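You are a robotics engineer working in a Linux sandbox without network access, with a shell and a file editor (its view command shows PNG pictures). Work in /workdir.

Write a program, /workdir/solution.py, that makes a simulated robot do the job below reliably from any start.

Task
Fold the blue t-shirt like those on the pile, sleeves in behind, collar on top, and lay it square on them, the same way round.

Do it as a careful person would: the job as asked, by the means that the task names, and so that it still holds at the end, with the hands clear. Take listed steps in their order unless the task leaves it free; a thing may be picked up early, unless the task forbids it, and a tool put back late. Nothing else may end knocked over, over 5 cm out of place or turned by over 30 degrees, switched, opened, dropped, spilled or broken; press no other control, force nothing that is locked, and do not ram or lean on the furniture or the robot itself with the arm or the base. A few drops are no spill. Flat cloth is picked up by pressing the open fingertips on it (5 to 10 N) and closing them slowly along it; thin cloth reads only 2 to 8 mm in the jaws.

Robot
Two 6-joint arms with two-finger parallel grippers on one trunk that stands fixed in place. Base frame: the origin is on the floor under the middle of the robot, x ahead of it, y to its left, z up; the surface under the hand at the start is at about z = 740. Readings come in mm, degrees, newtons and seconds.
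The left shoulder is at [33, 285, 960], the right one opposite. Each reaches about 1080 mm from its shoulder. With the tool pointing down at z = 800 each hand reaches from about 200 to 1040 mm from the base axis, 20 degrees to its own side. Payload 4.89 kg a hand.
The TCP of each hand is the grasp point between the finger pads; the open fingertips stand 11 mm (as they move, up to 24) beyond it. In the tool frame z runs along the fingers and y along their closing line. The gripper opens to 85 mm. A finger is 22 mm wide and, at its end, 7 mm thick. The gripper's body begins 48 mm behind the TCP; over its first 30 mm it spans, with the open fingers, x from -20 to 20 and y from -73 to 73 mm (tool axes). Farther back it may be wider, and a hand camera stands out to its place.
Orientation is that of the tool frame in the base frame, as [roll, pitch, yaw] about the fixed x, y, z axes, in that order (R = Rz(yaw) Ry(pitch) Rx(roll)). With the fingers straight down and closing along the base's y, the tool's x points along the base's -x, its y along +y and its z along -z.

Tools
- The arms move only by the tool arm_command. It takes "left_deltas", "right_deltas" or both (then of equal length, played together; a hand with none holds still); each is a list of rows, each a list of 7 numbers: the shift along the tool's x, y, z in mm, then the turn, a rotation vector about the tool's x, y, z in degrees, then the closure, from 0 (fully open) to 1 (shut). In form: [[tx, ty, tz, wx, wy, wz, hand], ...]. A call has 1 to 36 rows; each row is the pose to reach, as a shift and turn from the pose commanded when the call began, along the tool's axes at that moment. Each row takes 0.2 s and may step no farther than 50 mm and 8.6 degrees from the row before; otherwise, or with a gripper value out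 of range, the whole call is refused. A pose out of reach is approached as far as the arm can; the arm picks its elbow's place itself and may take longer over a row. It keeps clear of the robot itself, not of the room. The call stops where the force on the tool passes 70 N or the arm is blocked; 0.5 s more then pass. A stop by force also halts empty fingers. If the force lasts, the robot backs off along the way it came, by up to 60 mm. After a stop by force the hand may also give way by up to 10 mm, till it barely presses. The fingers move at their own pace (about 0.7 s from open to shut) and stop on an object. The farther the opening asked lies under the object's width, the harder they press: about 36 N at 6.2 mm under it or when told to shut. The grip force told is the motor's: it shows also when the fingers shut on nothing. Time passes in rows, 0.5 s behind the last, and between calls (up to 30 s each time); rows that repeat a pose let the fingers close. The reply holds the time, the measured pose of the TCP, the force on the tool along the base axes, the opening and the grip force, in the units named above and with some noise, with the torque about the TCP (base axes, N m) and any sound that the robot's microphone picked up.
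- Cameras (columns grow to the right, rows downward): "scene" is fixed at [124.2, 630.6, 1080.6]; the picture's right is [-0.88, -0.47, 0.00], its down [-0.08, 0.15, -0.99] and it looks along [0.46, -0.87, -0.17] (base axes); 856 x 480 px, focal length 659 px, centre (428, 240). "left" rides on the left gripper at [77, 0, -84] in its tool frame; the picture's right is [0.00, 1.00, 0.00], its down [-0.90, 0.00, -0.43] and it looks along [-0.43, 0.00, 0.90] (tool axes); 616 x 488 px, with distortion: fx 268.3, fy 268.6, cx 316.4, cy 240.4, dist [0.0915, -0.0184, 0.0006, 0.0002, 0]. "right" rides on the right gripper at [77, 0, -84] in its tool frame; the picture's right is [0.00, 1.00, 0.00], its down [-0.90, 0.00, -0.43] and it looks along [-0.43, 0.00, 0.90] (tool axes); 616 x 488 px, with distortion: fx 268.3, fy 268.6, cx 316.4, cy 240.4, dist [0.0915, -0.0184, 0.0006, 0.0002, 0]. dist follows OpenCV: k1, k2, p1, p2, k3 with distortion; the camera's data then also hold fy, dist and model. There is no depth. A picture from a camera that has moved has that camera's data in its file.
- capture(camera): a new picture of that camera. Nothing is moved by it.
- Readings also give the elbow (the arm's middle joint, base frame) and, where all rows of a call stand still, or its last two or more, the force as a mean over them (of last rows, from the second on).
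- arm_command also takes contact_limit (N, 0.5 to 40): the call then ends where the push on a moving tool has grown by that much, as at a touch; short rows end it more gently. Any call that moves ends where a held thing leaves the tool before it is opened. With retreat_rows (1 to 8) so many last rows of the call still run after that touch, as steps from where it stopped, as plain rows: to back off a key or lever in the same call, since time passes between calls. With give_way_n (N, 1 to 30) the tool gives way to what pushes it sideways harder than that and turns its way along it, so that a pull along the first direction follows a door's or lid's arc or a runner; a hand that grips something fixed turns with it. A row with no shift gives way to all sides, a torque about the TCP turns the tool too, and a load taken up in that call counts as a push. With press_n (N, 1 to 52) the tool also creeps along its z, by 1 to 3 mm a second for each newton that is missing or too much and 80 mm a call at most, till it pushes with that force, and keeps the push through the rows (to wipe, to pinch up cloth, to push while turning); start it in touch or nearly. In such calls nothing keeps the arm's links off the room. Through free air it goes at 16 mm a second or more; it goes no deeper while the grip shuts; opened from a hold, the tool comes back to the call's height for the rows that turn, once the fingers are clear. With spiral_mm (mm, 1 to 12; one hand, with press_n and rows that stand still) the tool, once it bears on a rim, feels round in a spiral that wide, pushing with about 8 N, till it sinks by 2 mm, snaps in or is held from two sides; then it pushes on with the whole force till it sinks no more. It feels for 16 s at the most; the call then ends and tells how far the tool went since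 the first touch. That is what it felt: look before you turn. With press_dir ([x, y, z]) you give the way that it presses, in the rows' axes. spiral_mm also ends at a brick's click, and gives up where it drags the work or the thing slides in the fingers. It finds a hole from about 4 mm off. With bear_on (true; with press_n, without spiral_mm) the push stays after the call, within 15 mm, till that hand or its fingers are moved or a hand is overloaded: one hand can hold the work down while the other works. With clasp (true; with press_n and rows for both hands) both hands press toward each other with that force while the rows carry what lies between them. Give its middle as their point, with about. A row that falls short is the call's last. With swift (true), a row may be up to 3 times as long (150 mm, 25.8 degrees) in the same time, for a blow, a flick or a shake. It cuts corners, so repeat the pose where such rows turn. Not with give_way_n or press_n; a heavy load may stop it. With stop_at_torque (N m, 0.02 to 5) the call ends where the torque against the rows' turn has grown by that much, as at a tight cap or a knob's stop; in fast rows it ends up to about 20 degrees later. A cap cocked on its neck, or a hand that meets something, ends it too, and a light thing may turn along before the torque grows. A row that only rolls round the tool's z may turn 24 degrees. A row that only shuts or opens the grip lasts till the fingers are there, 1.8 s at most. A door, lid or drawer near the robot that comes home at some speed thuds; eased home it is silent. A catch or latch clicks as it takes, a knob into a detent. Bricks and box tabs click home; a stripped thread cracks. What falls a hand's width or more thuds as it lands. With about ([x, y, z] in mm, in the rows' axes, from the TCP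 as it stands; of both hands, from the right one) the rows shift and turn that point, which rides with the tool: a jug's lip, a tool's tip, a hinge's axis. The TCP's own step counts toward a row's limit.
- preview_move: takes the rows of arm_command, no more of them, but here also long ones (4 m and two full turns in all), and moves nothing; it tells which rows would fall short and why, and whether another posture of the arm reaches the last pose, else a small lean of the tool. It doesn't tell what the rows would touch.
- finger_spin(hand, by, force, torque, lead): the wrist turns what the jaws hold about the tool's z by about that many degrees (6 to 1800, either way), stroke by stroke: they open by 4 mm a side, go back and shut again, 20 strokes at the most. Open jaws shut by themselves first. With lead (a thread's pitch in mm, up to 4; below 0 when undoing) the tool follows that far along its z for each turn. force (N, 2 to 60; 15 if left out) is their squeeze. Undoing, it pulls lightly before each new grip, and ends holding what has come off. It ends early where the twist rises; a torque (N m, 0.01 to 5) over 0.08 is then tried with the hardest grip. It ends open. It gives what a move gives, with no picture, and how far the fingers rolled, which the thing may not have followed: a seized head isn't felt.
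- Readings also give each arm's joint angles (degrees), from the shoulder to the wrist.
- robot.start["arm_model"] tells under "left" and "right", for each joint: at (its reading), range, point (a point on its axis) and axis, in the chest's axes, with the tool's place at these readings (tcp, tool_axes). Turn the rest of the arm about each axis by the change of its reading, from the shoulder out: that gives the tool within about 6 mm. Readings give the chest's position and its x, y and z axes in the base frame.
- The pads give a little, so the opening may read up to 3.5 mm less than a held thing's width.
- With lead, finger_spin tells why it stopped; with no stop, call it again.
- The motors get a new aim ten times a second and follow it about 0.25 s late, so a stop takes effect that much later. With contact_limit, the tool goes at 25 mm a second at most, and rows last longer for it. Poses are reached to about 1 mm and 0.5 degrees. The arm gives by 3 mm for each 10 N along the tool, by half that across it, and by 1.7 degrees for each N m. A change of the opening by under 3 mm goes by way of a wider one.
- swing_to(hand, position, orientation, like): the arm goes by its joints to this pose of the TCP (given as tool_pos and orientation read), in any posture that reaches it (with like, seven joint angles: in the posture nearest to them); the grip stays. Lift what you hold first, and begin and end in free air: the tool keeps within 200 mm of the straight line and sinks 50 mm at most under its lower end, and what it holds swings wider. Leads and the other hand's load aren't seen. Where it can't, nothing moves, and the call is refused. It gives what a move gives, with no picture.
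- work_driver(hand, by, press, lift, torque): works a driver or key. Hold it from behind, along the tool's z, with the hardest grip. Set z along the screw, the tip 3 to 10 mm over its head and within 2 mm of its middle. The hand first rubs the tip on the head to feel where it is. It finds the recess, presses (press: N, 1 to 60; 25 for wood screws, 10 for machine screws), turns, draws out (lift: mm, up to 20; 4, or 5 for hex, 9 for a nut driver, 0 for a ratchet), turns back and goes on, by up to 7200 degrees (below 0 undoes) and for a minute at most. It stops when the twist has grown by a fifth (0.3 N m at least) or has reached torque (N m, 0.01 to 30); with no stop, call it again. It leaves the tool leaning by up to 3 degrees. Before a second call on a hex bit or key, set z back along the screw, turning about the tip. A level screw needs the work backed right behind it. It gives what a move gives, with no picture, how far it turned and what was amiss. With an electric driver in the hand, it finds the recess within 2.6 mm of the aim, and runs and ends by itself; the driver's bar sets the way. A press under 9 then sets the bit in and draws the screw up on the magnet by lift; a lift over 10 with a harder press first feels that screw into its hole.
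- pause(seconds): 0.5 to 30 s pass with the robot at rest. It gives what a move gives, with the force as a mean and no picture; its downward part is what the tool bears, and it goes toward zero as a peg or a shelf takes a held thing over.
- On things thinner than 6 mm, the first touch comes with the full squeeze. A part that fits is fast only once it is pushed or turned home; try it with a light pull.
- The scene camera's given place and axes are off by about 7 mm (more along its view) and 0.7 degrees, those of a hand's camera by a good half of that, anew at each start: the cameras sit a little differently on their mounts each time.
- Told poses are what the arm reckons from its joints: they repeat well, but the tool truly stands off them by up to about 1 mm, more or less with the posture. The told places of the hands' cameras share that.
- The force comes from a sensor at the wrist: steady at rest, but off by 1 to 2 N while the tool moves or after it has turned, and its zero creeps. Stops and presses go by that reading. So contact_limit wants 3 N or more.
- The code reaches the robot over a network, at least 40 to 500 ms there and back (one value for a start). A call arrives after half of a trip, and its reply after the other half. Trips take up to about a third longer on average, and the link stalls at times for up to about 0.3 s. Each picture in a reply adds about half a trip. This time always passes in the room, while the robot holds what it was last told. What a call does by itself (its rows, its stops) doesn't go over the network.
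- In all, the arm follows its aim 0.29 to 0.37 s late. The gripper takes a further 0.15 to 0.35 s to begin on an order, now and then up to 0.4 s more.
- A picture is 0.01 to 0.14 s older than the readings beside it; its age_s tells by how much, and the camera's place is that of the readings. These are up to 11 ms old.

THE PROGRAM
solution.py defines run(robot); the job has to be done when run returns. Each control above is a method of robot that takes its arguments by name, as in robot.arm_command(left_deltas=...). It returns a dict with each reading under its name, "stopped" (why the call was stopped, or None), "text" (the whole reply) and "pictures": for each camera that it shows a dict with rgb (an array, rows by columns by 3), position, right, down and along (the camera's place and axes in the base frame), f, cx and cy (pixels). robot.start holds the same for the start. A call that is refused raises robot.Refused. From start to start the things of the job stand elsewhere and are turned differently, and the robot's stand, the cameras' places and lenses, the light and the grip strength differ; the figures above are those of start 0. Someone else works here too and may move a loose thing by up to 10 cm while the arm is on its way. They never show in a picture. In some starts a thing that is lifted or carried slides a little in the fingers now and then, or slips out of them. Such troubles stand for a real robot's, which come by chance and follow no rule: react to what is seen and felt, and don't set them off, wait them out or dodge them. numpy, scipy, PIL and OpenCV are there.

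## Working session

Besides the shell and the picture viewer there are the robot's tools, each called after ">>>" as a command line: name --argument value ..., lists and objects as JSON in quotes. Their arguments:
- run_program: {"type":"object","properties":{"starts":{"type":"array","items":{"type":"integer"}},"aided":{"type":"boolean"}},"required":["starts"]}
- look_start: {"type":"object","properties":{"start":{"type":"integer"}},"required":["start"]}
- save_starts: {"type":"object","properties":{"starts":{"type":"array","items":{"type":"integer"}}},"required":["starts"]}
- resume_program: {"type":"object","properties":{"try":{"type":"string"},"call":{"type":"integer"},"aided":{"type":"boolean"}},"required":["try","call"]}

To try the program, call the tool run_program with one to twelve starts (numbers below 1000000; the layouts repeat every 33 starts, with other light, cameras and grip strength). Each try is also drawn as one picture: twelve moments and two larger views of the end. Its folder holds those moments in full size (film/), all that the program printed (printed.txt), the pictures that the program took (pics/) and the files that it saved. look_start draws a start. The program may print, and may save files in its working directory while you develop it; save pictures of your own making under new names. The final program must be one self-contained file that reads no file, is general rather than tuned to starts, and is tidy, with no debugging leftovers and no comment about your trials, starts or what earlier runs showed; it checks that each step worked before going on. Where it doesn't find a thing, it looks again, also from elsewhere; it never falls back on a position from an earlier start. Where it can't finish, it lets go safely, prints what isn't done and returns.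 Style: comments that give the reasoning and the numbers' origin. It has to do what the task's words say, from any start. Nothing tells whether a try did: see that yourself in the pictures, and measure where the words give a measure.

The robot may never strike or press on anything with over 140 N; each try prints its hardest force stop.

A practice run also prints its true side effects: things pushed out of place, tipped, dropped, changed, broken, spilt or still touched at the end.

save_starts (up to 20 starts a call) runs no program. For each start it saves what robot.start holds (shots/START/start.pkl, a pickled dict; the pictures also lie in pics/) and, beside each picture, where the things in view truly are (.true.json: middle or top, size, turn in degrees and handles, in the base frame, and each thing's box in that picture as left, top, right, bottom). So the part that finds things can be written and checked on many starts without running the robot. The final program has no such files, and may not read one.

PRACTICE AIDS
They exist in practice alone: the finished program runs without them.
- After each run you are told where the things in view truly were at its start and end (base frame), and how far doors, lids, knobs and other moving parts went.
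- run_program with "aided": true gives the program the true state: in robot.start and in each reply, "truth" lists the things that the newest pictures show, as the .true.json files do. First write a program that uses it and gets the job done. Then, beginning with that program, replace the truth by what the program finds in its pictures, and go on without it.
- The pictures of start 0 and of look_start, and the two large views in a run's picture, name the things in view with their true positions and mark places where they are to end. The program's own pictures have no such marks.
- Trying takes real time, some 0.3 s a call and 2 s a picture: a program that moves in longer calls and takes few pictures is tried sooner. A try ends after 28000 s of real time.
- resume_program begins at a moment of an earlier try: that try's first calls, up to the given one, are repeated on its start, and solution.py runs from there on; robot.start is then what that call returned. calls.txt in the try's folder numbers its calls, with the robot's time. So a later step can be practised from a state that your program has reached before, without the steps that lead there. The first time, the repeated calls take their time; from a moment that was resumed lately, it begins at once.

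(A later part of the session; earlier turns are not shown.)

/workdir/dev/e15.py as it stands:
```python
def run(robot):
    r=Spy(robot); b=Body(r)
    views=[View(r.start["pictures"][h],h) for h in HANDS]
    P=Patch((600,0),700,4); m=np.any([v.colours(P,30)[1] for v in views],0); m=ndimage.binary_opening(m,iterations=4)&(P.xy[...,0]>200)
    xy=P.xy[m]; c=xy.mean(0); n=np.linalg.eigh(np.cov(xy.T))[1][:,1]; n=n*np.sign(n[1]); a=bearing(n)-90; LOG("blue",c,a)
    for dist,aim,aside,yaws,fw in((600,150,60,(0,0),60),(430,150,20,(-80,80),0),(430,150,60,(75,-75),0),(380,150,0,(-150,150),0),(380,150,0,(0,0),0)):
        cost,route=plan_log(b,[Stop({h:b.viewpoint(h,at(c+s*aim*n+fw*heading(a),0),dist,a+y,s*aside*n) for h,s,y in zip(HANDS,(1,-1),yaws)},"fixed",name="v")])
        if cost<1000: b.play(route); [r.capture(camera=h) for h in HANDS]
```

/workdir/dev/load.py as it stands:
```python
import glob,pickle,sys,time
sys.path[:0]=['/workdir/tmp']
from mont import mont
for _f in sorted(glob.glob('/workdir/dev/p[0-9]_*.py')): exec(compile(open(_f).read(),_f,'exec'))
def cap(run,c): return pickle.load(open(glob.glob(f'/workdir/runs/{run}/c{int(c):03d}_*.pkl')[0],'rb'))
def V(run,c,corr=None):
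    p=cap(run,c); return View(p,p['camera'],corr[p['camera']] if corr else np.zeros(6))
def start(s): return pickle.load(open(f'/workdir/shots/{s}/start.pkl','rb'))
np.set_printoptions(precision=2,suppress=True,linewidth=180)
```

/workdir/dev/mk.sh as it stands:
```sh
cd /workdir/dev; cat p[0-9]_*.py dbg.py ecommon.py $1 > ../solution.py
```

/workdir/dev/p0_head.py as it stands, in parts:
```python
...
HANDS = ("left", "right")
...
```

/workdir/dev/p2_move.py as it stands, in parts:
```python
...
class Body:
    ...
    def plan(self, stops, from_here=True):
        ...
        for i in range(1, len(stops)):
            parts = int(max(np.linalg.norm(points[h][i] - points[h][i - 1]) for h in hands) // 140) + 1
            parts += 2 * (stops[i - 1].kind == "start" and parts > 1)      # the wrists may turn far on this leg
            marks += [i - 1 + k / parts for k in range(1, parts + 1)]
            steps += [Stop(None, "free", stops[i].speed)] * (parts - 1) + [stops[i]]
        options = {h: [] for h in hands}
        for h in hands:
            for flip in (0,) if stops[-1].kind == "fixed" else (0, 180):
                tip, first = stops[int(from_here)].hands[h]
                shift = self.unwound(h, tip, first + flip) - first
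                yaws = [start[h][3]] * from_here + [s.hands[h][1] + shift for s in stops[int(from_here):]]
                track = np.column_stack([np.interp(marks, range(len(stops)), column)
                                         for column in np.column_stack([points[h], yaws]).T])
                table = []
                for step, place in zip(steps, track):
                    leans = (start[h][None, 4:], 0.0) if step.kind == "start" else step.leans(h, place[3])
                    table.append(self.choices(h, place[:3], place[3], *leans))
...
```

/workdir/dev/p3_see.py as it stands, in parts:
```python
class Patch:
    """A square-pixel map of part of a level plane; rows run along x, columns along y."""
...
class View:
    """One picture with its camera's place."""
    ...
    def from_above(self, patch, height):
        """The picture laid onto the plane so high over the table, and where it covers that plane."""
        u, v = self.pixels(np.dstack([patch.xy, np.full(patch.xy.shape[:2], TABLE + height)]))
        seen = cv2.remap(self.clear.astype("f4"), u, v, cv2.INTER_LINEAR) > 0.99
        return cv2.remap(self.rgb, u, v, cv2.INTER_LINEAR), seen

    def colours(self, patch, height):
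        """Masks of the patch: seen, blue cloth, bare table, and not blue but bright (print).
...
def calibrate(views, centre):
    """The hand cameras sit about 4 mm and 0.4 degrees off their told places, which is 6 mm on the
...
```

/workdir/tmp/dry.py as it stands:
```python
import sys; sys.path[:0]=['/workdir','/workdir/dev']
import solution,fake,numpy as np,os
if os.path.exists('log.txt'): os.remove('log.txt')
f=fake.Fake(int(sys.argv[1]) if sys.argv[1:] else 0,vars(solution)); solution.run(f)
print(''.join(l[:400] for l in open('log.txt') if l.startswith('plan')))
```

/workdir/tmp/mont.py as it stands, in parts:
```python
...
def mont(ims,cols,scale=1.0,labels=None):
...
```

```bash
cd /workdir/dev; sed -i 's/tip, first = stops\[int(from_here)\].hands\[h\]$/tip, first = stops[int(from_here)].hands[h][:2]/' p2_move.py; sh mk.sh e15.py; cd ../tmp; for n in 0 2 7 14 15 22 24 27 29 31; do echo == $n; python3 dry.py $n 2>&1 | tail -6 | cut -c1-120; done; cat ../dev/fake.py; cat ../dev/e3.py; python3 tab.py
```

```text
== 0
plan 0.2 [('v', [[-4.0, -10.0, -5.0], [-4.0, -10.0, 6.0]])]
plan 0.8 [('v', [[-84.0, -1.0, 7.0], [76.0, -2.0, -7.0]])]
plan 2.1 [('v', [[71.0, -4.0, -17.0], [-79.0, -1.0, 18.0]])]
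plan 2.2 [('v', [[-154.0, 9.0, 4.0], [146.0, 8.0, -6.0]])]
plan 1.6 [('v', [[-4.0, -10.0, 1.0], [-4.0, -10.0, 1.0]])]

== 2
plan 0.4 [('v', [[30.0, -3.0, -12.0], [30.0, 4.0, 3.0]])]
plan 0.8 [('v', [[-50.0, -5.0, 5.0], [110.0, 2.0, -7.0]])]
plan 2.0 [('v', [[105.0, 7.0, -16.0], [-45.0, -7.0, 15.0]])]
plan 1094.5 [('v', [[-120.0, 5.0, 9.0], [-180.0, 53.0, 7.0]])]
plan 1.1 [('v', [[30.0, -9.0, -5.0], [30.0, -9.0, -5.0]])]

== 7
plan 0.4 [('v', [[22.0, -7.0, -9.0], [22.0, -1.0, 8.0]])]
plan 0.8 [('v', [[-58.0, -4.0, 6.0], [102.0, 1.0, -7.0]])]
plan 2.1 [('v', [[97.0, 4.0, -17.0], [-53.0, -9.0, 15.0]])]
plan 2.2 [('v', [[-128.0, 6.0, 8.0], [172.0, 10.0, -1.0]])]
plan 1.6 [('v', [[22.0, -9.0, -4.0], [22.0, -9.0, -4.0]])]

== 14
plan 0.4 [('v', [[-11.0, -11.0, -4.0], [-11.0, -9.0, 7.0]])]
plan 0.8 [('v', [[-91.0, -0.0, 7.0], [69.0, -3.0, -7.0]])]
plan 2.1 [('v', [[64.0, -6.0, -17.0], [-86.0, 1.0, 18.0]])]
plan 2.2 [('v', [[-161.0, 9.0, 3.0], [139.0, 8.0, -7.0]])]
plan 1.6 [('v', [[-11.0, -10.0, 2.0], [-11.0, -10.0, 2.0]])]

== 15
plan 0.3 [('v', [[-9.0, 5.0, -4.0], [-9.0, 4.0, 16.0]])]
plan 1.0 [('v', [[-89.0, -1.0, 7.0], [71.0, 6.0, 1.0]])]
plan 1.8 [('v', [[66.0, -5.0, -17.0], [-84.0, 0.0, 18.0]])]
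plan 2.3 [('v', [[-159.0, 5.0, 4.0], [141.0, 8.0, -6.0]])]
plan 1.5 [('v', [[-9.0, -10.0, 2.0], [-9.0, -1.0, 9.0]])]

== 22
plan 1.0 [('v', [[21.0, -7.0, -9.0], [21.0, 2.0, 16.0]])]
plan 1.1 [('v', [[-59.0, -4.0, 6.0], [101.0, 9.0, 2.0]])]
plan 2.0 [('v', [[96.0, 4.0, -17.0], [-54.0, -6.0, 18.0]])]
plan 2.2 [('v', [[-129.0, 6.0, 8.0], [171.0, 10.0, -2.0]])]
plan 1.5 [('v', [[21.0, -9.0, -4.0], [21.0, 1.0, 9.0]])]

== 24
plan 0.3 [('v', [[-20.0, -5.0, -6.0], [-20.0, -8.0, 9.0]])]
plan 0.8 [('v', [[-100.0, 1.0, 7.0], [60.0, -4.0, -6.0]])]
plan 2.1 [('v', [[55.0, -8.0, -16.0], [-95.0, 3.0, 17.0]])]
plan 2.2 [('v', [[-170.0, 10.0, 2.0], [130.0, 6.0, -8.0]])]
plan 1.6 [('v', [[-20.0, -9.0, 3.0], [-20.0, -9.0, 3.0]])]

== 27
plan 0.2 [('v', [[-3.0, -10.0, -5.0], [-3.0, -10.0, 6.0]])]
plan 0.8 [('v', [[-83.0, -1.0, 7.0], [77.0, -2.0, -7.0]])]
plan 2.1 [('v', [[72.0, -3.0, -17.0], [-78.0, -2.0, 18.0]])]
plan 2.2 [('v', [[-153.0, 9.0, 5.0], [147.0, 8.0, -5.0]])]
plan 1.6 [('v', [[-3.0, -10.0, 0.0], [-3.0, -10.0, 0.0]])]

== 29
plan 0.8 [('v', [[47.0, -3.0, -11.0], [47.0, 15.0, 21.0]])]
plan 1.5 [('v', [[-33.0, -6.0, 4.0], [127.0, 21.0, 10.0]])]
plan 2.0 [('v', [[122.0, 11.0, -14.0], [-28.0, 6.0, 29.0]])]
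plan 3.1 [('v', [[-103.0, 2.0, 10.0], [197.0, 18.0, 11.0]])]
plan 1.3 [('v', [[47.0, -7.0, -7.0], [47.0, 19.0, 18.0]])]

== 31
plan 0.5 [('v', [[-26.0, 12.0, -6.0], [-26.0, 4.0, 15.0]])]
plan 1.4 [('v', [[-106.0, 5.0, 6.0], [54.0, -1.0, -4.0]])]
plan 2.4 [('v', [[49.0, -2.0, -16.0], [-101.0, 5.0, 17.0]])]
plan 1058.0 [('v', [[-176.0, -2.0, 3.0], [124.0, 6.0, -8.0]])]
plan 1.0 [('v', [[-26.0, 3.0, 2.0], [-26.0, -6.0, 6.0]])]

"""kinematics-only stand-in for the robot, to catch exceptions and refused rows offline"""
import pickle,json,glob,numpy as np
from scipy.spatial.transform import Rotation as Ro
class Fake:
    class Refused(Exception): pass
    def __init__(s,n,ns):
        s.start=pickle.load(open(f'/workdir/shots/{n}/start.pkl','rb'))
        s.start['truth']=[t for f in glob.glob(f'/workdir/shots/{n}/pics/*.true.json') for t in json.load(open(f))['things']]
        s.st=dict(s.start); s.st['text']=''; s.ns=ns
        s.arms={h:ns['Arm'](dict(s.start['arm_model'][h],chest=np.array(s.start['chest position']))) for h in('left','right')}
    def arm_command(s,**k):
        st=dict(s.st); B={}
        for h in('left','right'):
            rows=k.get(h+'_deltas')
            p=np.array(st[h+'_tool_pos']);R=Ro.from_euler('xyz',st[h+'_orientation'],degrees=True)
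            if not rows:
                M=R.as_matrix(); B[h]=[s.arms[h].posture(p+24*M[:,2],M[None])[3]]*36; continue
            assert len(rows)<=36; prev=np.zeros(7); B[h]=[]; n=len(rows)
            for r in np.array(rows):
                if np.linalg.norm(r[:3]-prev[:3])>50 or (Ro.from_rotvec(prev[3:6],degrees=True).inv()*Ro.from_rotvec(r[3:6],degrees=True)).magnitude()>np.radians(8.6): raise s.Refused(str((prev,r)))
                prev=r; M=(R*Ro.from_rotvec(r[3:6],degrees=True)).as_matrix(); q=p+R.apply(r[:3])
                sp,spin,bend,balls=s.arms[h].posture(q+24*M[:,2],M[None]); B[h].append(balls)
                if sp[0]<0 or abs(spin[0])>175: print('  !!',h,'spare',sp.round(),'spin',spin.round(),q.round())
            st[h+'_tool_pos']=q.round(1).tolist(); st[h+'_orientation']=Ro.from_matrix(M).as_euler('xyz',degrees=True).tolist(); st[h+'_gripper_width']=max(85*(1-r[6]),3.5)
            e=balls[0,15]-s.arms[h].base; st[h+'_joint angles']=[-s.arms[h].side*np.degrees(np.arctan2(e[1],e[0])),0,0,0,0,0,spin[0]]
        g=min(s.ns['gaps_between'](a,b)[0,0] for a,b in zip(B['left'],B['right']))
        if g<0: print('  !! gap',g)
        st['time_s']+=.6+.2*n; s.st=st; return st
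    def pause(s,**k): return s.st
    def capture(s,camera): return s.st
def both(pts,yaws,h,kind="free",speed=230,name=None):
    return Stop({k:(at(p,h),y) for k,p,y in zip(HANDS,pts,yaws)},kind,speed,name)
def look(b,c,height=400,spread=130):
    poses={}
    for h,s in zip(HANDS,(1,-1)):
        best=None
        for pitch in range(-10,50,5):
            for back in range(0,300,20):
                tip=at((c[0]+70-back,c[1]+s*spread),height); lean=np.array([pitch,0.])
                sp=b.arms[h].posture(tip,leaned(0,lean)[None])[0][0]
                if sp>15:
                    cost=back/20+abs(pitch+10-np.degrees(np.arctan(back/500)))/2
                    if best is None or cost<best[0]: best=(cost,np.r_[tip,0,lean])
        poses[h]=best[1]
    b.opening={h:85 for h in HANDS}
    b.play([(Stop(None),poses)])
    return [b.robot.capture(camera=h)["pictures"][h] for h in HANDS]
def hang_lay(b,pts,yaws,width,end,direction,length,opening=50,rows=2,holdyaws=None,drag=50):
    d=heading(direction); n=heading(direction+90)
    if (pts[0]-pts[1])@n<0: n=-n
    turn=wrap(bearing(n)-bearing(pts[0]-pts[1]))
    y2=[y+turn for y in yaws]
    line=lambda back,w=width:[end-back*d+n*w/2,end-back*d-n*w/2]
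    s=tip_shortfall(opening)
    stops=[both(pts,yaws,90,"pinch",name="over"),both(pts,yaws,3-s,"pinch",120,"down"),both(pts,yaws,120,"low",name="lift"),
           both(line(length+drag-40),y2,length+30,name="hang"),both(line(length+drag-70),y2,length-10),both(line(drag+30),y2,50,"low"),both(line(0),y2,8,"low",120,"laid"),both(line(0),y2,70,"low",name="up")]
    t=_time.process_time(); cost,route=b.plan(stops); LOG("plan",cost,_time.process_time()-t,[(s.name,[np.round(p[h][3:]).tolist() for h in p]) for s,p in route if s.name])
    b.opening={h:opening for h in HANDS}
    b.play(route,"over"); b.play(route,"down")
    b.grip({h:0 for h in HANDS},rows,press_n=6)
    b.play(route,"hang"); b.robot.capture(camera="scene")
    b.play(route,"laid"); b.grip({h:35 for h in HANDS}); b.play(route)
def run(robot):
    r=Spy(robot); b=Body(r)
    t=r.truth["blue t-shirt"]; key=int(t["centre"][0])
    look(b,t["centre"],450,200)
    case=r.truth["touch-up case"]["centre"]; pile=np.array(r.truth["folded blue t-shirt"]["centre"][:2]); ex=case[0]-435
    b.ground=lambda xy:np.where(np.abs(xy-pile).max(-1)<130,805.,740.)
    o=np.array(t["own_corners"][3][:2]); v=np.array(t["neck"][:2])-o
    a=bearing(v)-bearing((6,200)); F=lambda x,y:o+(x-559)*heading(a)+(y+121)*heading(a+90)
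    ym=(pile[1]-105+case[1]+100)/2
    hang_lay(b,[F(537,103),F(580,-135)],[a-90,a+110],285,np.array([ex+330,ym+100]),45,385)
    t=r.truth["blue t-shirt"]; look(b,[ex+250,ym]); r.capture(camera="scene")
    t=r.truth["blue t-shirt"]; hA,hB,sB,sA=[np.array(p[:2]) for p in t["own_corners"]]; neck=np.array(t["neck"][:2])
    phi=bearing(hB-hA)-90; u=heading(phi); w=heading(phi+90)
    V={524:"hemdiag",517:"hemperp",478:"cuff",558:"shoulder",501:"shoulderperp",486:"hemalong",464:"cuff",484:"hemdiag"}[key]; LOG(V)
    cx=ex+260
    if V.startswith("hem"):
        pts=[hB+12*u-16*w,hA-5*u+14*w]
        yaws={"hemdiag":[phi-45,phi+45],"hemperp":[phi-90,phi+90],"hemalong":[phi,phi]}[V]
        hang_lay(b,pts,yaws,250,np.array([cx,ym-190]),-90,385,45,1 if key==484 else 3)
    elif V=="cuff":
        pts=[sB+8*u,sA+5*heading(-45)]
        hang_lay(b,pts,[45,135],400,np.array([cx,ym+160]),90,385,55,2)
    else:
        pts=[neck-50*heading(45)+35*heading(135),sA+(neck-sA)*.35+5*heading(45)]
        hang_lay(b,pts,[100,45] if V=="shoulder" else [10,135],215,np.array([cx,ym+160]),90,375,45,2)
    look(b,[cx,ym]); r.capture(camera="scene")
    look(b,[cx,ym],300,110)Traceback (most recent call last):
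  File "/workdir/tmp/tab.py", line 2, in <module>
    for s in sorted(int(x) for x in os.listdir('shots')):
                                    ~~~~~~~~~~^^^^^^^^^
FileNotFoundError: [Errno 2] No such file or directory: 'shots'
```

>>> run_program --starts '[0,2,7,10,14,15,22,24,27,29,31,33]' --aided true

```text
start 0: the program ran to its end; ended at 29 s after 18 calls; force stops 0; side effects: none; picture: runs/021_start0/film.png
truly, at the start (base frame, mm): blue t-shirt middle [524.0, -29.0, 766.0], its own corners (two of the hem, then the upper outer ends) [[538.0, -41.0, 741.0], [527.0, 25.0, 741.0], [520.0, 66.0, 745.0], [559.0, -121.0, 741.0]], the middle of its top edge [565.0, 79.0, 741.0], 24% lying open; folded blue t-shirt middle [499.0, 308.0, 792.0], turned -93.0 degrees; folded blue t-shirt middle [503.0, 299.0, 771.0], turned -92.0 degrees; touch-up case middle [785.0, -445.0, 755.0], turned -90.0 degrees
truly, at the end (base frame, mm): blue t-shirt middle [524.0, -29.0, 766.0], its own corners (two of the hem, then the upper outer ends) [[538.0, -41.0, 741.0], [527.0, 25.0, 741.0], [520.0, 66.0, 745.0], [559.0, -121.0, 741.0]], the middle of its top edge [565.0, 79.0, 741.0], 24% lying open; folded blue t-shirt middle [499.0, 308.0, 792.0], turned -93.0 degrees; folded blue t-shirt middle [503.0, 299.0, 771.0], turned -92.0 degrees; folded blue t-shirt middle [508.0, 303.0, 750.0], turned -95.0 degrees

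start 2: the program ran to its end; ended at 21 s after 13 calls; force stops 0; side effects: none; picture: runs/021_start2/film.png
truly, at the start (base frame, mm): blue t-shirt middle [785.0, -289.0, 766.0], its own corners (two of the hem, then the upper outer ends) [[801.0, -279.0, 741.0], [735.0, -269.0, 741.0], [693.0, -264.0, 745.0], [884.0, -284.0, 741.0]], the middle of its top edge [696.0, -217.0, 741.0], 24% lying open; folded blue t-shirt middle [607.0, -45.0, 792.0], turned -50.0 degrees; folded blue t-shirt middle [616.0, -51.0, 771.0], turned -49.0 degrees; folded blue t-shirt middle [618.0, -44.0, 750.0], turned -52.0 degrees
truly, at the end (base frame, mm): blue t-shirt middle [785.0, -289.0, 766.0], its own corners (two of the hem, then the upper outer ends) [[801.0, -279.0, 741.0], [735.0, -269.0, 741.0], [693.0, -264.0, 745.0], [884.0, -284.0, 741.0]], the middle of its top edge [696.0, -217.0, 741.0], 24% lying open; folded blue t-shirt middle [607.0, -45.0, 792.0], turned -50.0 degrees; folded blue t-shirt middle [616.0, -51.0, 771.0], turned -49.0 degrees; folded blue t-shirt middle [618.0, -44.0, 750.0], turned -52.0 degrees

start 7: the program ran to its end; ended at 29 s after 18 calls; force stops 0; side effects: none; picture: runs/021_start7/film.png
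truly, at the start (base frame, mm): blue t-shirt middle [666.0, -31.0, 766.0], its own corners (two of the hem, then the upper outer ends) [[682.0, -20.0, 741.0], [616.0, -13.0, 741.0], [574.0, -9.0, 745.0], [765.0, -22.0, 741.0]], the middle of its top edge [574.0, 38.0, 741.0], 24% lying open; folded blue t-shirt middle [508.0, 252.0, 792.0], turned -38.0 degrees; folded blue t-shirt middle [513.0, 255.0, 771.0], turned -37.0 degrees; folded blue t-shirt middle [513.0, 263.0, 750.0], turned -40.0 degrees
truly, at the end (base frame, mm): blue t-shirt middle [666.0, -31.0, 766.0], its own corners (two of the hem, then the upper outer ends) [[682.0, -20.0, 741.0], [616.0, -13.0, 741.0], [574.0, -9.0, 745.0], [765.0, -22.0, 741.0]], the middle of its top edge [574.0, 38.0, 741.0], 24% lying open; folded blue t-shirt middle [508.0, 252.0, 792.0], turned -38.0 degrees; folded blue t-shirt middle [513.0, 255.0, 771.0], turned -37.0 degrees; folded blue t-shirt middle [513.0, 263.0, 750.0], turned -40.0 degrees

start 10: the program ran to its end; ended at 34 s after 18 calls; force stops 0; side effects: none; picture: runs/021_start10/film.png
truly, at the start (base frame, mm): blue t-shirt middle [780.0, -110.0, 766.0], its own corners (two of the hem, then the upper outer ends) [[798.0, -106.0, 741.0], [739.0, -76.0, 741.0], [701.0, -58.0, 745.0], [875.0, -136.0, 741.0]], the middle of its top edge [717.0, -14.0, 741.0], 23% lying open; folded blue t-shirt middle [575.0, 135.0, 792.0], turned -61.0 degrees; folded blue t-shirt middle [583.0, 128.0, 771.0], turned -60.0 degrees; folded blue t-shirt middle [583.0, 137.0, 750.0], turned -63.0 degrees
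truly, at the end (base frame, mm): blue t-shirt middle [780.0, -110.0, 766.0], its own corners (two of the hem, then the upper outer ends) [[798.0, -106.0, 741.0], [739.0, -76.0, 741.0], [701.0, -58.0, 745.0], [875.0, -136.0, 741.0]], the middle of its top edge [717.0, -14.0, 741.0], 23% lying open; folded blue t-shirt middle [575.0, 135.0, 792.0], turned -61.0 degrees; folded blue t-shirt middle [583.0, 128.0, 771.0], turned -60.0 degrees; folded blue t-shirt middle [583.0, 137.0, 750.0], turned -63.0 degrees

start 14: the program ran to its end; ended at 37 s after 18 calls; force stops 0; side effects: none; picture: runs/021_start14/film.png
truly, at the start (base frame, mm): blue t-shirt middle [394.0, -306.0, 766.0], its own corners (two of the hem, then the upper outer ends) [[411.0, -313.0, 741.0], [379.0, -255.0, 741.0], [359.0, -218.0, 745.0], [457.0, -382.0, 741.0]], the middle of its top edge [397.0, -191.0, 741.0], 24% lying open; folded blue t-shirt middle [411.0, 0.0, 792.0], turned -97.0 degrees; folded blue t-shirt middle [413.0, -13.0, 771.0], turned -96.0 degrees; folded blue t-shirt middle [419.0, -9.0, 750.0], turned -99.0 degrees; touch-up case middle [635.0, -745.0, 755.0], turned -90.0 degrees
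truly, at the end (base frame, mm): blue t-shirt middle [394.0, -306.0, 766.0], its own corners (two of the hem, then the upper outer ends) [[411.0, -313.0, 741.0], [379.0, -255.0, 741.0], [359.0, -218.0, 745.0], [457.0, -382.0, 741.0]], the middle of its top edge [397.0, -191.0, 741.0], 24% lying open; folded blue t-shirt middle [411.0, 0.0, 792.0], turned -97.0 degrees; folded blue t-shirt middle [413.0, -13.0, 771.0], turned -96.0 degrees; folded blue t-shirt middle [419.0, -9.0, 750.0], turned -99.0 degrees

start 15: the program ran to its end; ended at 30 s after 18 calls; force stops 0; side effects: none; picture: runs/021_start15/film.png
truly, at the start (base frame, mm): blue t-shirt middle [742.0, 133.0, 766.0], its own corners (two of the hem, then the upper outer ends) [[761.0, 130.0, 741.0], [717.0, 179.0, 741.0], [688.0, 210.0, 745.0], [821.0, 73.0, 741.0]], the middle of its top edge [719.0, 245.0, 741.0], 24% lying open; folded blue t-shirt middle [752.0, 432.0, 792.0], turned -103.0 degrees; folded blue t-shirt middle [754.0, 419.0, 771.0], turned -102.0 degrees; folded blue t-shirt middle [760.0, 425.0, 750.0], turned -105.0 degrees
truly, at the end (base frame, mm): blue t-shirt middle [742.0, 133.0, 766.0], its own corners (two of the hem, then the upper outer ends) [[761.0, 130.0, 741.0], [717.0, 179.0, 741.0], [688.0, 210.0, 745.0], [821.0, 73.0, 741.0]], the middle of its top edge [719.0, 245.0, 741.0], 24% lying open; folded blue t-shirt middle [752.0, 432.0, 792.0], turned -103.0 degrees; folded blue t-shirt middle [754.0, 419.0, 771.0], turned -102.0 degrees; folded blue t-shirt middle [760.0, 425.0, 750.0], turned -105.0 degrees

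start 22: the program ran to its end; ended at 28 s after 18 calls; force stops 0; side effects: none; picture: runs/021_start22/film.png
truly, at the start (base frame, mm): blue t-shirt middle [629.0, 281.0, 766.0], its own corners (two of the hem, then the upper outer ends) [[647.0, 285.0, 741.0], [590.0, 318.0, 741.0], [553.0, 339.0, 745.0], [722.0, 249.0, 741.0]], the middle of its top edge [572.0, 381.0, 741.0], 24% lying open; folded blue t-shirt middle [479.0, 528.0, 792.0], turned -56.0 degrees; folded blue t-shirt middle [491.0, 519.0, 771.0], turned -54.0 degrees; folded blue t-shirt middle [491.0, 528.0, 750.0], turned -57.0 degrees
truly, at the end (base frame, mm): blue t-shirt middle [629.0, 281.0, 766.0], its own corners (two of the hem, then the upper outer ends) [[647.0, 285.0, 741.0], [590.0, 318.0, 741.0], [553.0, 339.0, 745.0], [722.0, 249.0, 741.0]], the middle of its top edge [572.0, 381.0, 741.0], 24% lying open; folded blue t-shirt middle [479.0, 528.0, 792.0], turned -56.0 degrees; folded blue t-shirt middle [491.0, 519.0, 771.0], turned -54.0 degrees; folded blue t-shirt middle [491.0, 528.0, 750.0], turned -57.0 degrees

start 24: the program ran to its end; ended at 26 s after 18 calls; force stops 0; side effects: none; picture: runs/021_start24/film.png
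truly, at the start (base frame, mm): blue t-shirt middle [473.0, -185.0, 766.0], its own corners (two of the hem, then the upper outer ends) [[492.0, -185.0, 741.0], [441.0, -142.0, 741.0], [409.0, -115.0, 745.0], [559.0, -233.0, 741.0]], the middle of its top edge [435.0, -76.0, 741.0], 24% lying open; folded blue t-shirt middle [538.0, 64.0, 792.0], turned -72.0 degrees; folded blue t-shirt middle [544.0, 58.0, 771.0], turned -71.0 degrees; folded blue t-shirt middle [548.0, 68.0, 750.0], turned -74.0 degrees; touch-up case middle [685.0, -645.0, 755.0], turned -90.0 degrees; shoe brush middle [575.0, -795.0, 757.0], turned 2.0 degrees; cream jar middle [685.0, -802.0, 758.0], turned -90.0 degrees; sole rubber middle [545.0, -870.0, 756.0], turned -94.0 degrees; wax crayon middle [609.0, -877.0, 766.0], turned -90.0 degrees
truly, at the end (base frame, mm): blue t-shirt middle [473.0, -185.0, 766.0], its own corners (two of the hem, then the upper outer ends) [[492.0, -185.0, 741.0], [441.0, -142.0, 741.0], [409.0, -115.0, 745.0], [559.0, -233.0, 741.0]], the middle of its top edge [435.0, -76.0, 741.0], 24% lying open; folded blue t-shirt middle [538.0, 64.0, 792.0], turned -72.0 degrees; folded blue t-shirt middle [544.0, 58.0, 771.0], turned -71.0 degrees; folded blue t-shirt middle [548.0, 68.0, 750.0], turned -74.0 degrees

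start 27: the program ran to its end; ended at 27 s after 18 calls; force stops 0; side effects: none; picture: runs/021_start27/film.png
truly, at the start (base frame, mm): blue t-shirt middle [407.0, -183.0, 766.0], its own corners (two of the hem, then the upper outer ends) [[425.0, -188.0, 741.0], [389.0, -132.0, 741.0], [365.0, -97.0, 745.0], [476.0, -254.0, 741.0]], the middle of its top edge [402.0, -68.0, 741.0], 24% lying open; touch-up case middle [635.0, -595.0, 755.0], turned -90.0 degrees; folded blue t-shirt middle [374.0, 161.0, 792.0], turned -88.0 degrees; folded blue t-shirt middle [380.0, 157.0, 771.0], turned -87.0 degrees; folded blue t-shirt middle [384.0, 161.0, 750.0], turned -90.0 degrees; shoe brush middle [525.0, -745.0, 757.0], turned 2.0 degrees
truly, at the end (base frame, mm): blue t-shirt middle [407.0, -183.0, 766.0], its own corners (two of the hem, then the upper outer ends) [[425.0, -188.0, 741.0], [389.0, -132.0, 741.0], [365.0, -97.0, 745.0], [476.0, -254.0, 741.0]], the middle of its top edge [402.0, -68.0, 741.0], 24% lying open; folded blue t-shirt middle [374.0, 161.0, 792.0], turned -88.0 degrees; folded blue t-shirt middle [380.0, 157.0, 771.0], turned -87.0 degrees; folded blue t-shirt middle [384.0, 161.0, 750.0], turned -90.0 degrees

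start 29: the program ran to its end; ended at 30 s after 18 calls; force stops 0; side effects: none; picture: runs/021_start29/film.png
truly, at the start (base frame, mm): blue t-shirt middle [849.0, 283.0, 766.0], its own corners (two of the hem, then the upper outer ends) [[861.0, 297.0, 741.0], [796.0, 285.0, 741.0], [754.0, 277.0, 745.0], [941.0, 319.0, 741.0]], the middle of its top edge [741.0, 322.0, 741.0], 24% lying open; folded blue t-shirt middle [615.0, 476.0, 792.0], turned -41.0 degrees; folded blue t-shirt middle [621.0, 478.0, 771.0], turned -40.0 degrees; folded blue t-shirt middle [622.0, 485.0, 750.0], turned -43.0 degrees
truly, at the end (base frame, mm): blue t-shirt middle [849.0, 283.0, 766.0], its own corners (two of the hem, then the upper outer ends) [[861.0, 297.0, 741.0], [796.0, 285.0, 741.0], [754.0, 277.0, 745.0], [941.0, 319.0, 741.0]], the middle of its top edge [741.0, 322.0, 741.0], 24% lying open; folded blue t-shirt middle [615.0, 476.0, 792.0], turned -41.0 degrees; folded blue t-shirt middle [621.0, 478.0, 771.0], turned -40.0 degrees; folded blue t-shirt middle [622.0, 485.0, 750.0], turned -43.0 degrees

start 31: the program ran to its end; ended at 23 s after 13 calls; force stops 0; side effects: none; picture: runs/021_start31/film.png
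truly, at the start (base frame, mm): blue t-shirt middle [756.0, -18.0, 766.0], its own corners (two of the hem, then the upper outer ends) [[774.0, -25.0, 741.0], [741.0, 33.0, 741.0], [719.0, 69.0, 745.0], [820.0, -93.0, 741.0]], the middle of its top edge [758.0, 97.0, 741.0], 24% lying open; folded blue t-shirt middle [851.0, 276.0, 792.0], turned -97.0 degrees; folded blue t-shirt middle [854.0, 264.0, 771.0], turned -96.0 degrees; folded blue t-shirt middle [860.0, 267.0, 750.0], turned -99.0 degrees
truly, at the end (base frame, mm): blue t-shirt middle [756.0, -18.0, 766.0], its own corners (two of the hem, then the upper outer ends) [[774.0, -25.0, 741.0], [741.0, 33.0, 741.0], [719.0, 69.0, 745.0], [820.0, -93.0, 741.0]], the middle of its top edge [758.0, 97.0, 741.0], 24% lying open; folded blue t-shirt middle [851.0, 276.0, 792.0], turned -97.0 degrees; folded blue t-shirt middle [854.0, 264.0, 771.0], turned -96.0 degrees; folded blue t-shirt middle [860.0, 267.0, 750.0], turned -99.0 degrees

start 33: the program ran to its end; ended at 26 s after 18 calls; force stops 0; side effects: none; picture: runs/021_start33/film.png
truly, at the start (base frame, mm): blue t-shirt middle [524.0, -29.0, 766.0], its own corners (two of the hem, then the upper outer ends) [[538.0, -41.0, 741.0], [527.0, 25.0, 741.0], [520.0, 66.0, 745.0], [559.0, -121.0, 741.0]], the middle of its top edge [565.0, 79.0, 741.0], 24% lying open; folded blue t-shirt middle [499.0, 308.0, 792.0], turned -93.0 degrees; folded blue t-shirt middle [503.0, 299.0, 771.0], turned -92.0 degrees; folded blue t-shirt middle [508.0, 303.0, 750.0], turned -95.0 degrees; touch-up case middle [785.0, -445.0, 755.0], turned -90.0 degrees
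truly, at the end (base frame, mm): blue t-shirt middle [524.0, -29.0, 766.0], its own corners (two of the hem, then the upper outer ends) [[538.0, -41.0, 741.0], [527.0, 25.0, 741.0], [520.0, 66.0, 745.0], [559.0, -121.0, 741.0]], the middle of its top edge [565.0, 79.0, 741.0], 24% lying open; folded blue t-shirt middle [499.0, 308.0, 792.0], turned -93.0 degrees; folded blue t-shirt middle [503.0, 299.0, 771.0], turned -92.0 degrees; folded blue t-shirt middle [508.0, 303.0, 750.0], turned -95.0 degrees
```

```bash
cd /workdir; python3 tmp/tab.py; cat tmp/tab.py tmp/show.py tmp/caps.py tmp/fin.py tmp/mont.py
```

```text
0 shirt [524.0, -29.0, 766.0] ang 88 len 200 0.24 813.0 pile [499.0, 308.0, 792.0] -93.0 [189.0, 229.0, 21.0] 2 case [([785.0, -445.0, 755.0], -90.0)] chest 960.0 f 268.3 (488, 616, 3) [528.1, 190.1, 1058.8] [568.2, -266.6, 1072.0] -179.8
1 shirt [464.0, -84.0, 766.0] ang 96 len 199 0.24 813.0 pile [423.0, 244.0, 792.0] -101.0 [189.0, 229.0, 21.0] 3 case [([685.0, -495.0, 755.0], -90.0)] chest 959.8 f 268.3 (488, 616, 3) [537.1, 159.7, 1052.4] [691.5, -411.1, 1014.9] 180.0
2 shirt [785.0, -289.0, 766.0] ang 160 len 200 0.24 813.0 pile [607.0, -45.0, 792.0] -50.0 [189.0, 229.0, 21.0] 3 case [] chest 959.7 f 268.3 (488, 616, 3) [644.5, 48.6, 1011.2] [473.4, -413.3, 997.9] -179.9
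3 shirt [517.0, 12.0, 766.0] ang 102 len 199 0.24 813.0 pile [591.0, 350.0, 792.0] -94.0 [189.0, 229.0, 21.0] 3 case [] chest 960.1 f 268.3 (488, 616, 3) [677.4, 364.5, 1086.4] [534.2, -169.8, 1100.5] 180.0
4 shirt [478.0, -126.0, 766.0] ang 116 len 200 0.24 813.0 pile [462.0, 179.0, 792.0] -95.0 [189.0, 229.0, 21.0] 3 case [([735.0, -545.0, 755.0], -90.0)] chest 960.1 f 268.3 (488, 616, 3) [550.7, 103.0, 1043.1] [551.2, -438.9, 1078.3] 180.0
5 shirt [486.0, -219.0, 766.0] ang 116 len 199 0.24 813.0 pile [539.0, 84.0, 792.0] -107.0 [189.0, 229.0, 21.0] 3 case [([685.0, -645.0, 755.0], -90.0)] chest 960.1 f 268.3 (488, 616, 3) [557.2, -57.8, 1031.2] [480.0, -503.6, 1095.5] 180.0
6 shirt [558.0, -231.0, 766.0] ang 111 len 200 0.24 813.0 pile [512.0, 73.0, 792.0] -86.0 [189.0, 229.0, 21.0] 3 case [([785.0, -645.0, 755.0], -90.0)] chest 960.2 f 268.3 (488, 616, 3) [560.2, 20.4, 1078.5] [534.9, -517.9, 1086.8] -180.0
7 shirt [666.0, -31.0, 766.0] ang 163 len 200 0.24 813.0 pile [508.0, 252.0, 792.0] -38.0 [189.0, 229.0, 21.0] 3 case [] chest 959.9 f 268.3 (488, 616, 3) [588.0, 283.8, 1044.1] [508.2, -236.0, 1102.0] 180.0
8 shirt [501.0, -63.0, 766.0] ang 100 len 200 0.24 813.0 pile [566.0, 228.0, 792.0] -93.0 [189.0, 229.0, 21.0] 3 case [([735.0, -495.0, 755.0], -90.0)] chest 960.0 f 268.3 (488, 616, 3) [545.0, 131.6, 997.0] [665.5, -313.4, 1093.8] 180.0
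9 shirt [660.0, -90.0, 766.0] ang 107 len 200 0.24 813.0 pile [668.0, 249.0, 792.0] -95.0 [189.0, 229.0, 21.0] 3 case [] chest 960.0 f 268.3 (488, 616, 3) [610.7, 234.8, 1013.3] [608.9, -294.6, 1098.0] -180.0
10 shirt [780.0, -110.0, 766.0] ang 142 len 200 0.23 813.0 pile [575.0, 135.0, 792.0] -61.0 [189.0, 229.0, 21.0] 3 case [] chest 960.0 f 268.3 (488, 616, 3) [593.6, 183.9, 1031.7] [700.2, -347.3, 1053.9] -179.9
11 shirt [367.0, -36.0, 766.0] ang 126 len 200 0.24 813.0 pile [381.0, 264.0, 792.0] -83.0 [189.0, 229.0, 21.0] 3 case [([635.0, -445.0, 755.0], -90.0)] chest 960.2 f 268.3 (488, 616, 3) [649.2, 252.9, 1071.2] [631.4, -235.6, 1035.9] 179.9
12 shirt [484.0, -65.0, 766.0] ang 134 len 200 0.24 813.0 pile [454.0, 258.0, 792.0] -90.0 [189.0, 229.0, 21.0] 3 case [([685.0, -495.0, 755.0], -90.0)] chest 959.9 f 268.3 (488, 616, 3) [672.7, 244.1, 1011.3] [680.5, -310.7, 999.6] -179.9
13 shirt [385.0, -196.0, 766.0] ang 102 len 199 0.24 813.0 pile [393.0, 146.0, 792.0] -89.0 [189.0, 229.0, 21.0] 3 case [([635.0, -595.0, 755.0], -90.0)] chest 960.2 f 268.3 (488, 616, 3) [597.0, 62.4, 1018.1] [532.7, -448.0, 1091.1] -180.0
14 shirt [394.0, -306.0, 766.0] ang 107 len 200 0.24 813.0 pile [411.0, 0.0, 792.0] -97.0 [189.0, 229.0, 21.0] 3 case [([635.0, -745.0, 755.0], -90.0)] chest 960.1 f 268.3 (488, 616, 3) [467.3, -80.9, 1057.9] [396.0, -518.6, 1021.5] 180.0
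15 shirt [742.0, 133.0, 766.0] ang 121 len 200 0.24 813.0 pile [752.0, 432.0, 792.0] -103.0 [189.0, 229.0, 21.0] 3 case [] chest 960.1 f 268.3 (488, 616, 3) [579.7, 470.1, 1017.6] [543.5, -136.7, 1081.0] -180.0
16 shirt [494.0, -42.0, 766.0] ang 113 len 200 0.24 813.0 pile [570.0, 276.0, 792.0] -96.0 [189.0, 229.0, 21.0] 3 case [([735.0, -445.0, 755.0], -90.0)] chest 960.0 f 268.3 (488, 616, 3) [725.5, 331.5, 1004.8] [668.8, -273.6, 1037.2] -180.0
17 shirt [529.0, -119.0, 766.0] ang 112 len 200 0.24 813.0 pile [460.0, 124.0, 792.0] -94.0 [189.0, 229.0, 21.0] 3 case [([735.0, -595.0, 755.0], -90.0)] chest 959.9 f 268.3 (488, 616, 3) [609.7, 30.0, 1015.2] [619.3, -460.5, 1011.7] -179.9
18 shirt [567.0, -41.0, 766.0] ang 89 len 199 0.24 813.0 pile [599.0, 292.0, 792.0] -86.0 [189.0, 229.0, 21.0] 3 case [([785.0, -445.0, 755.0], -90.0)] chest 960.0 f 268.3 (488, 616, 3) [507.8, 237.5, 1089.2] [600.5, -255.7, 1055.2] 179.9
19 shirt [486.0, -29.0, 766.0] ang 121 len 200 0.24 813.0 pile [497.0, 243.0, 792.0] -100.0 [189.0, 229.0, 21.0] 3 case [] chest 960.0 f 268.3 (488, 616, 3) [529.8, 182.2, 1090.9] [506.5, -240.1, 1093.0] -180.0
20 shirt [429.0, -45.0, 766.0] ang 94 len 199 0.24 813.0 pile [534.0, 283.0, 792.0] -87.0 [189.0, 229.0, 21.0] 3 case [([685.0, -445.0, 755.0], -90.0)] chest 959.9 f 268.3 (488, 616, 3) [678.4, 302.3, 1042.7] [682.2, -327.7, 1016.4] 180.0
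21 shirt [587.0, -160.0, 766.0] ang 121 len 199 0.24 813.0 pile [546.0, 131.0, 792.0] -93.0 [189.0, 229.0, 21.0] 2 case [([785.0, -595.0, 755.0], -90.0)] chest 960.0 f 268.3 (488, 616, 3) [548.0, 115.8, 1054.2] [568.2, -478.8, 1029.6] -180.0
22 shirt [629.0, 281.0, 766.0] ang 139 len 200 0.24 813.0 pile [479.0, 528.0, 792.0] -56.0 [189.0, 229.0, 21.0] 3 case [] chest 960.0 f 268.3 (488, 616, 3) [460.7, 463.4, 1023.3] [559.0, 42.8, 1068.0] -180.0
23 shirt [602.0, -131.0, 766.0] ang 103 len 200 0.24 813.0 pile [565.0, 200.0, 792.0] -95.0 [189.0, 229.0, 21.0] 3 case [([835.0, -545.0, 755.0], -90.0)] chest 960.0 f 268.3 (488, 616, 3) [619.3, 126.0, 1070.9] [680.1, -330.4, 1037.2] -179.9
24 shirt [473.0, -185.0, 766.0] ang 128 len 200 0.24 813.0 pile [538.0, 64.0, 792.0] -72.0 [189.0, 229.0, 21.0] 3 case [([685.0, -645.0, 755.0], -90.0)] chest 959.9 f 268.3 (488, 616, 3) [560.8, 20.6, 1057.4] [491.7, -579.9, 1080.9] -179.9
25 shirt [437.0, -137.0, 766.0] ang 117 len 200 0.24 813.0 pile [519.0, 173.0, 792.0] -92.0 [189.0, 229.0, 21.0] 3 case [([685.0, -545.0, 755.0], -90.0)] chest 959.9 f 268.3 (488, 616, 3) [591.2, 153.1, 1097.3] [609.5, -419.6, 1038.3] 180.0
26 shirt [488.0, -36.0, 766.0] ang 90 len 200 0.24 813.0 pile [509.0, 235.0, 792.0] -103.0 [189.0, 229.0, 21.0] 2 case [([685.0, -495.0, 755.0], -90.0)] chest 959.9 f 268.3 (488, 616, 3) [572.0, 222.3, 1073.4] [617.9, -311.8, 998.9] -179.9
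27 shirt [407.0, -183.0, 766.0] ang 112 len 200 0.24 813.0 pile [374.0, 161.0, 792.0] -88.0 [189.0, 229.0, 21.0] 3 case [([635.0, -595.0, 755.0], -90.0)] chest 960.1 f 268.3 (488, 616, 3) [560.2, 22.7, 1089.5] [414.1, -443.8, 1033.7] -179.9
28 shirt [522.0, -182.0, 766.0] ang 94 len 199 0.24 813.0 pile [449.0, 132.0, 792.0] -92.0 [189.0, 229.0, 21.0] 3 case [([735.0, -595.0, 755.0], -90.0)] chest 960.2 f 268.3 (488, 616, 3) [556.3, 59.6, 1058.4] [541.0, -511.2, 1052.7] -179.9
29 shirt [849.0, 283.0, 766.0] ang 179 len 200 0.24 813.0 pile [615.0, 476.0, 792.0] -41.0 [189.0, 229.0, 21.0] 3 case [] chest 960.1 f 268.3 (488, 616, 3) [517.2, 474.2, 1042.5] [559.5, -31.1, 1080.2] -180.0
30 shirt [537.0, -164.0, 766.0] ang 101 len 200 0.24 813.0 pile [543.0, 168.0, 792.0] -89.0 [189.0, 229.0, 21.0] 3 case [([735.0, -595.0, 755.0], -90.0)] chest 960.0 f 268.3 (488, 616, 3) [552.7, 92.4, 1015.3] [568.2, -410.4, 1028.7] 180.0
31 shirt [756.0, -18.0, 766.0] ang 108 len 200 0.24 813.0 pile [851.0, 276.0, 792.0] -97.0 [189.0, 229.0, 21.0] 3 case [] chest 959.8 f 268.3 (488, 616, 3) [674.1, 339.8, 1039.0] [668.6, -269.7, 998.0] -180.0
32 shirt [621.0, -78.0, 766.0] ang 116 len 199 0.24 813.0 pile [618.0, 242.0, 792.0] -99.0 [189.0, 229.0, 21.0] 3 case [([835.0, -495.0, 755.0], -90.0)] chest 960.2 f 268.3 (488, 616, 3) [634.0, 275.9, 1012.2] [573.0, -354.4, 1105.3] 180.0
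33 shirt [524.0, -29.0, 766.0] ang 88 len 200 0.24 813.0 pile [499.0, 308.0, 792.0] -93.0 [189.0, 229.0, 21.0] 3 case [([785.0, -445.0, 755.0], -90.0)] chest 959.8 f 268.3 (488, 616, 3) [704.0, 348.4, 1000.3] [531.2, -179.6, 1027.5] 180.0
34 shirt [464.0, -84.0, 766.0] ang 96 len 199 0.24 813.0 pile [423.0, 244.0, 792.0] -101.0 [189.0, 229.0, 21.0] 2 case [([685.0, -495.0, 755.0], -90.0)] chest 959.9 f 268.3 (488, 616, 3) [586.6, 240.4, 1025.7] [603.6, -304.0, 1016.6] 180.0
35 shirt [785.0, -289.0, 766.0] ang 160 len 200 0.24 813.0 pile [607.0, -45.0, 792.0] -50.0 [189.0, 229.0, 21.0] 3 case [] chest 960.1 f 268.3 (488, 616, 3) [560.7, -12.9, 1045.7] [500.9, -502.0, 1014.1] 180.0
66 shirt [524.0, -29.0, 766.0] ang 88 len 200 0.24 813.0 pile [499.0, 308.0, 792.0] -93.0 [189.0, 229.0, 21.0] 3 case [([785.0, -445.0, 755.0], -90.0)] chest 960.1 f 268.3 (488, 616, 3) [605.0, 316.8, 1085.3] [583.7, -186.4, 1004.2] -180.0
1000 shirt [780.0, -110.0, 766.0] ang 142 len 200 0.23 813.0 pile [575.0, 135.0, 792.0] -61.0 [189.0, 229.0, 21.0] 3 case [] chest 960.0 f 268.3 (488, 616, 3) [629.8, 156.6, 1012.9] [558.0, -298.6, 1084.1] -180.0
import json,pickle,numpy as np,glob,os,sys
for s in sorted(int(x) for x in os.listdir('shots')):
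    d=pickle.load(open(f'shots/{s}/start.pkl','rb'))
    th={}
    for f in glob.glob(f'shots/{s}/pics/*.true.json'):
        for t in json.load(open(f))['things']:
            th[(t['name'],tuple(t.get('centre',t.get('top',[]))))]=t
    sh=[t for k,t in th.items() if k[0]=='blue t-shirt'][0]
    pile=sorted([t for k,t in th.items() if k[0].startswith('folded')],key=lambda t:-t['centre'][2])
    case=[t for k,t in th.items() if k[0].startswith('touch-up case')]
    oc=np.array(sh['own_corners']); v=np.array(sh['neck'])-oc[3]
    print(s,'shirt',sh['centre'],'ang %.0f len %.0f'%(np.degrees(np.arctan2(v[1],v[0])),np.linalg.norm(v)),sh['lies_open'],sh['top_z'],'pile',pile[0]['centre'],pile[0]['yaw'],pile[0]['size'],len(pile),'case',[(c['centre'],c['yaw']) for c in case],'chest',d['chest position'][2],'f',d['pictures']['left']['f'],d['pictures']['left']['rgb'].shape, d['left_tool_pos'],d['right_tool_pos'],d['left_orientation'][2])
"""show.py out cols res size run:call ... : ortho of captures centred on the shirt"""
import sys,glob; sys.path[:0]=['/workdir/dev','/workdir/tmp']
from vis0 import *; from mont import mont
out,cols,res,size=sys.argv[1],int(sys.argv[2]),float(sys.argv[3]),int(sys.argv[4])
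ims=[]
for a in sys.argv[5:]:
    r,c=a.split(':'); p=pickle.load(open(glob.glob(f'/workdir/runs/{r}/c{int(c):03d}_*.pkl')[0],'rb'))
    t=[t for t in p['truth'] or [] if t['name']=='blue t-shirt']
    if t: c=t[0]['centre']; z=745 if c[2]<790 else 815
    else: c=p['position']+p['along']*(745-p['position'][2])/p['along'][2]; z=745
    x=(int(c[0]-size/2),int(c[0]+size/2)); y=(int(c[1]-size/2),int(c[1]+size/2))
    ims.append(grid(ortho(p,z,x,y,res),x,y,res))
cv2.imwrite(out,mont(ims,cols,1,sys.argv[5:]))
"""caps.py out cols scale run [calls...] raw captures"""
import sys,glob,pickle; sys.path[:0]=['/workdir/tmp']
from mont import *
fs=sorted(glob.glob(f'/workdir/runs/{sys.argv[4]}/c[0-9]*.pkl'))
if sys.argv[5:]: fs=[f for f in fs if int(f.split('/')[-1][1:4]) in map(int,sys.argv[5:])]
ims=[pickle.load(open(f,'rb'))['rgb'][...,::-1].copy() for f in fs]
ims=[cv2.resize(i,(616,345),interpolation=cv2.INTER_AREA) if i.shape[1]>700 else i for i in ims]
cv2.imwrite(sys.argv[1],mont(ims,int(sys.argv[2]),float(sys.argv[3]),[f.split('/')[-1][:-4] for f in fs]))
"""fin.py out cols run:call ...: ortho at pile height with the true pile box"""
exec(open('/workdir/dev/load.py').read())
ims=[]
for a in sys.argv[3:]:
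    r,c=a.split(':'); p=cap(r,c); v=View(p,p['camera'])
    t=[t for t in p['truth'] if t['name'].startswith('folded')]
    import re,json
    n=int(r.split('start')[1])%33
    t=max([t for f in glob.glob(f'/workdir/shots/{n}/pics/*.true.json') for t in json.load(open(f))['things'] if t['name'].startswith('folded')],key=lambda t:t['centre'][2])
    P=Patch(t['centre'],180,0.75); im=v.from_above(P,72)[0][...,::-1].copy()
    yaw=[t[k] for k in t if 'yaw' in k or 'turn' in k][0]; d=heading(yaw+90); w=heading(yaw)
    for g,col in((0,(0,0,255)),(15,(0,255,255))):
        box=np.array([t['centre'][:2]+a*(114.5+g)*d+b*(94.5+g)*w for a,b in((1,1),(1,-1),(-1,-1),(-1,1))])
        cv2.polylines(im,[np.rint((box-P.origin)[:,::-1]/P.step).astype('i4')],True,col,1)
    ims.append(im[::-1,::-1])
cv2.imwrite(sys.argv[1],mont(ims,int(sys.argv[2]),1,sys.argv[3:]))
import cv2,numpy as np,sys
def mont(ims,cols,scale=1.0,labels=None):
    out=[]
    for i,im in enumerate(ims):
        if isinstance(im,str): im=cv2.imread(im)
        im=cv2.resize(im,None,fx=scale,fy=scale,interpolation=cv2.INTER_AREA) if scale!=1 else im.copy()
        if im.ndim==2: im=cv2.cvtColor(im,cv2.COLOR_GRAY2BGR)
        if labels: cv2.putText(im,str(labels[i]),(3,16),0,0.5,(0,0,255),2)
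        out.append(im)
    h=max(i.shape[0] for i in out);w=max(i.shape[1] for i in out)
    rows=(len(out)+cols-1)//cols
    M=np.zeros((rows*h,cols*w,3),np.uint8)
    for i,im in enumerate(out):
        M[i//cols*h:i//cols*h+im.shape[0],i%cols*w:i%cols*w+im.shape[1]]=im
    return M
if __name__=='__main__':
    o,cols,s=sys.argv[1],int(sys.argv[2]),float(sys.argv[3]);f=sys.argv[4:]
    cv2.imwrite(o,mont(f,cols,s,['/'.join(x.replace('/pics','').split('/')[-2:])[:-4] for x in f]))
```

```bash
cd /workdir/tmp; cat > t.py <<'EOF'
exec(open('/workdir/dev/load.py').read())
ims=[];L=[]
corrs={}
for s in (0,2,7,10,14,15,22,24,27,29,31,33):
    fs=sorted(glob.glob(f'/workdir/runs/021_start{s}/c[0-9]*.pkl')); ps=[pickle.load(open(f,'rb')) for f in fs]
    st=start(s); ps=[dict(st['pictures'][h],camera=h) for h in HANDS]+ps
    views=[View(p,p['camera']) for p in ps]
    P=Patch((600,0),700,4); m=np.any([v.colours(P,30)[1] for v in views[:2]],0); m=ndimage.binary_opening(m,iterations=4)&(P.xy[...,0]>200); c=P.xy[m].mean(0)
    t=time.time(); corr=calibrate(views,c); print(s,len(views),round(time.time()-t,1),corr['left'],corr['right']); corrs[s]=corr
    views=[View(p,p['camera'],corr[p['camera']]) for p in ps]
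    P=Patch((650,0),800,4)
    st=[v.from_above(P,0) for v in views]
    a=np.array([np.where(s_[...,None],im,np.nan) for im,s_ in st],'f4'); med=np.nan_to_num(np.nanmedian(a,0)).astype('u1')
    ims.append(med[::-1,::-1,::-1].copy()); L.append(s)
pickle.dump(corrs,open('corr021.pkl','wb'))
cv2.imwrite('a.png',mont(ims,4,1,L))
EOF
python3 t.py 2>&1 | grep -v -i warn | tail -20
```

```text
  a=np.array([np.where(s_[...,None],im,np.nan) for im,s_ in st],'f4'); med=np.nan_to_num(np.nanmedian(a,0)).astype('u1')
0 12 2.7 [-5.09 -3.33 -4.97 -0.25 -0.14  0.29] [-0.84  3.    4.78  0.06  0.32  0.15]
2 10 2.1 [ 4.28 -1.34 -0.75 -0.24 -0.28 -0.2 ] [-2.04  1.34 -1.73 -0.17  0.61 -0.34]
7 12 2.6 [ 0.21 -0.57 -0.27 -0.12 -0.35  0.12] [ 2.14 -0.09 -4.75 -0.1   0.33 -0.11]
10 12 2.3 [ 1.65  4.91 -5.65 -0.06  0.47 -0.08] [-0.95  1.34  0.03 -0.33  0.39 -0.24]
14 12 2.5 [ 1.03 -0.77  1.97  0.41  0.48 -0.19] [-3.27 -1.96  0.07  0.14  0.69  0.17]
15 12 2.3 [-3.97 -0.62  4.66 -0.22 -0.11 -0.14] [-1.55 -5.25  3.66 -0.31  0.09  0.09]
22 12 2.5 [-0.52  0.83 -2.03 -0.39 -0.09  0.19] [ 1.35 -0.69  2.38 -0.22 -0.41 -0.23]
24 12 2.7 [ 1.98 -0.74 -4.23 -0.06 -0.46  0.23] [-1.72  0.61  1.62  0.39  0.48 -0.2 ]
27 12 3.3 [-0.42 -2.36  5.16 -0.07 -0.32 -0.05] [ 2.32 -1.83 -2.48 -0.37  0.05 -0.34]
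29 12 3.0 [-2.84 -0.86  3.73  0.05 -0.33 -0.04] [-1.22  1.46  8.43 -0.25  0.03 -0.25]
31 10 2.0 [-2.03 -2.12  4.78 -0.09  0.08 -0.46] [ 1.41 -2.12 -4.52 -0.02 -0.06 -0.53]
33 12 2.5 [ 0.58  1.    3.53 -0.02  0.09  0.11] [-1.61  0.54 -3.21 -0.2   0.55  0.03]
```

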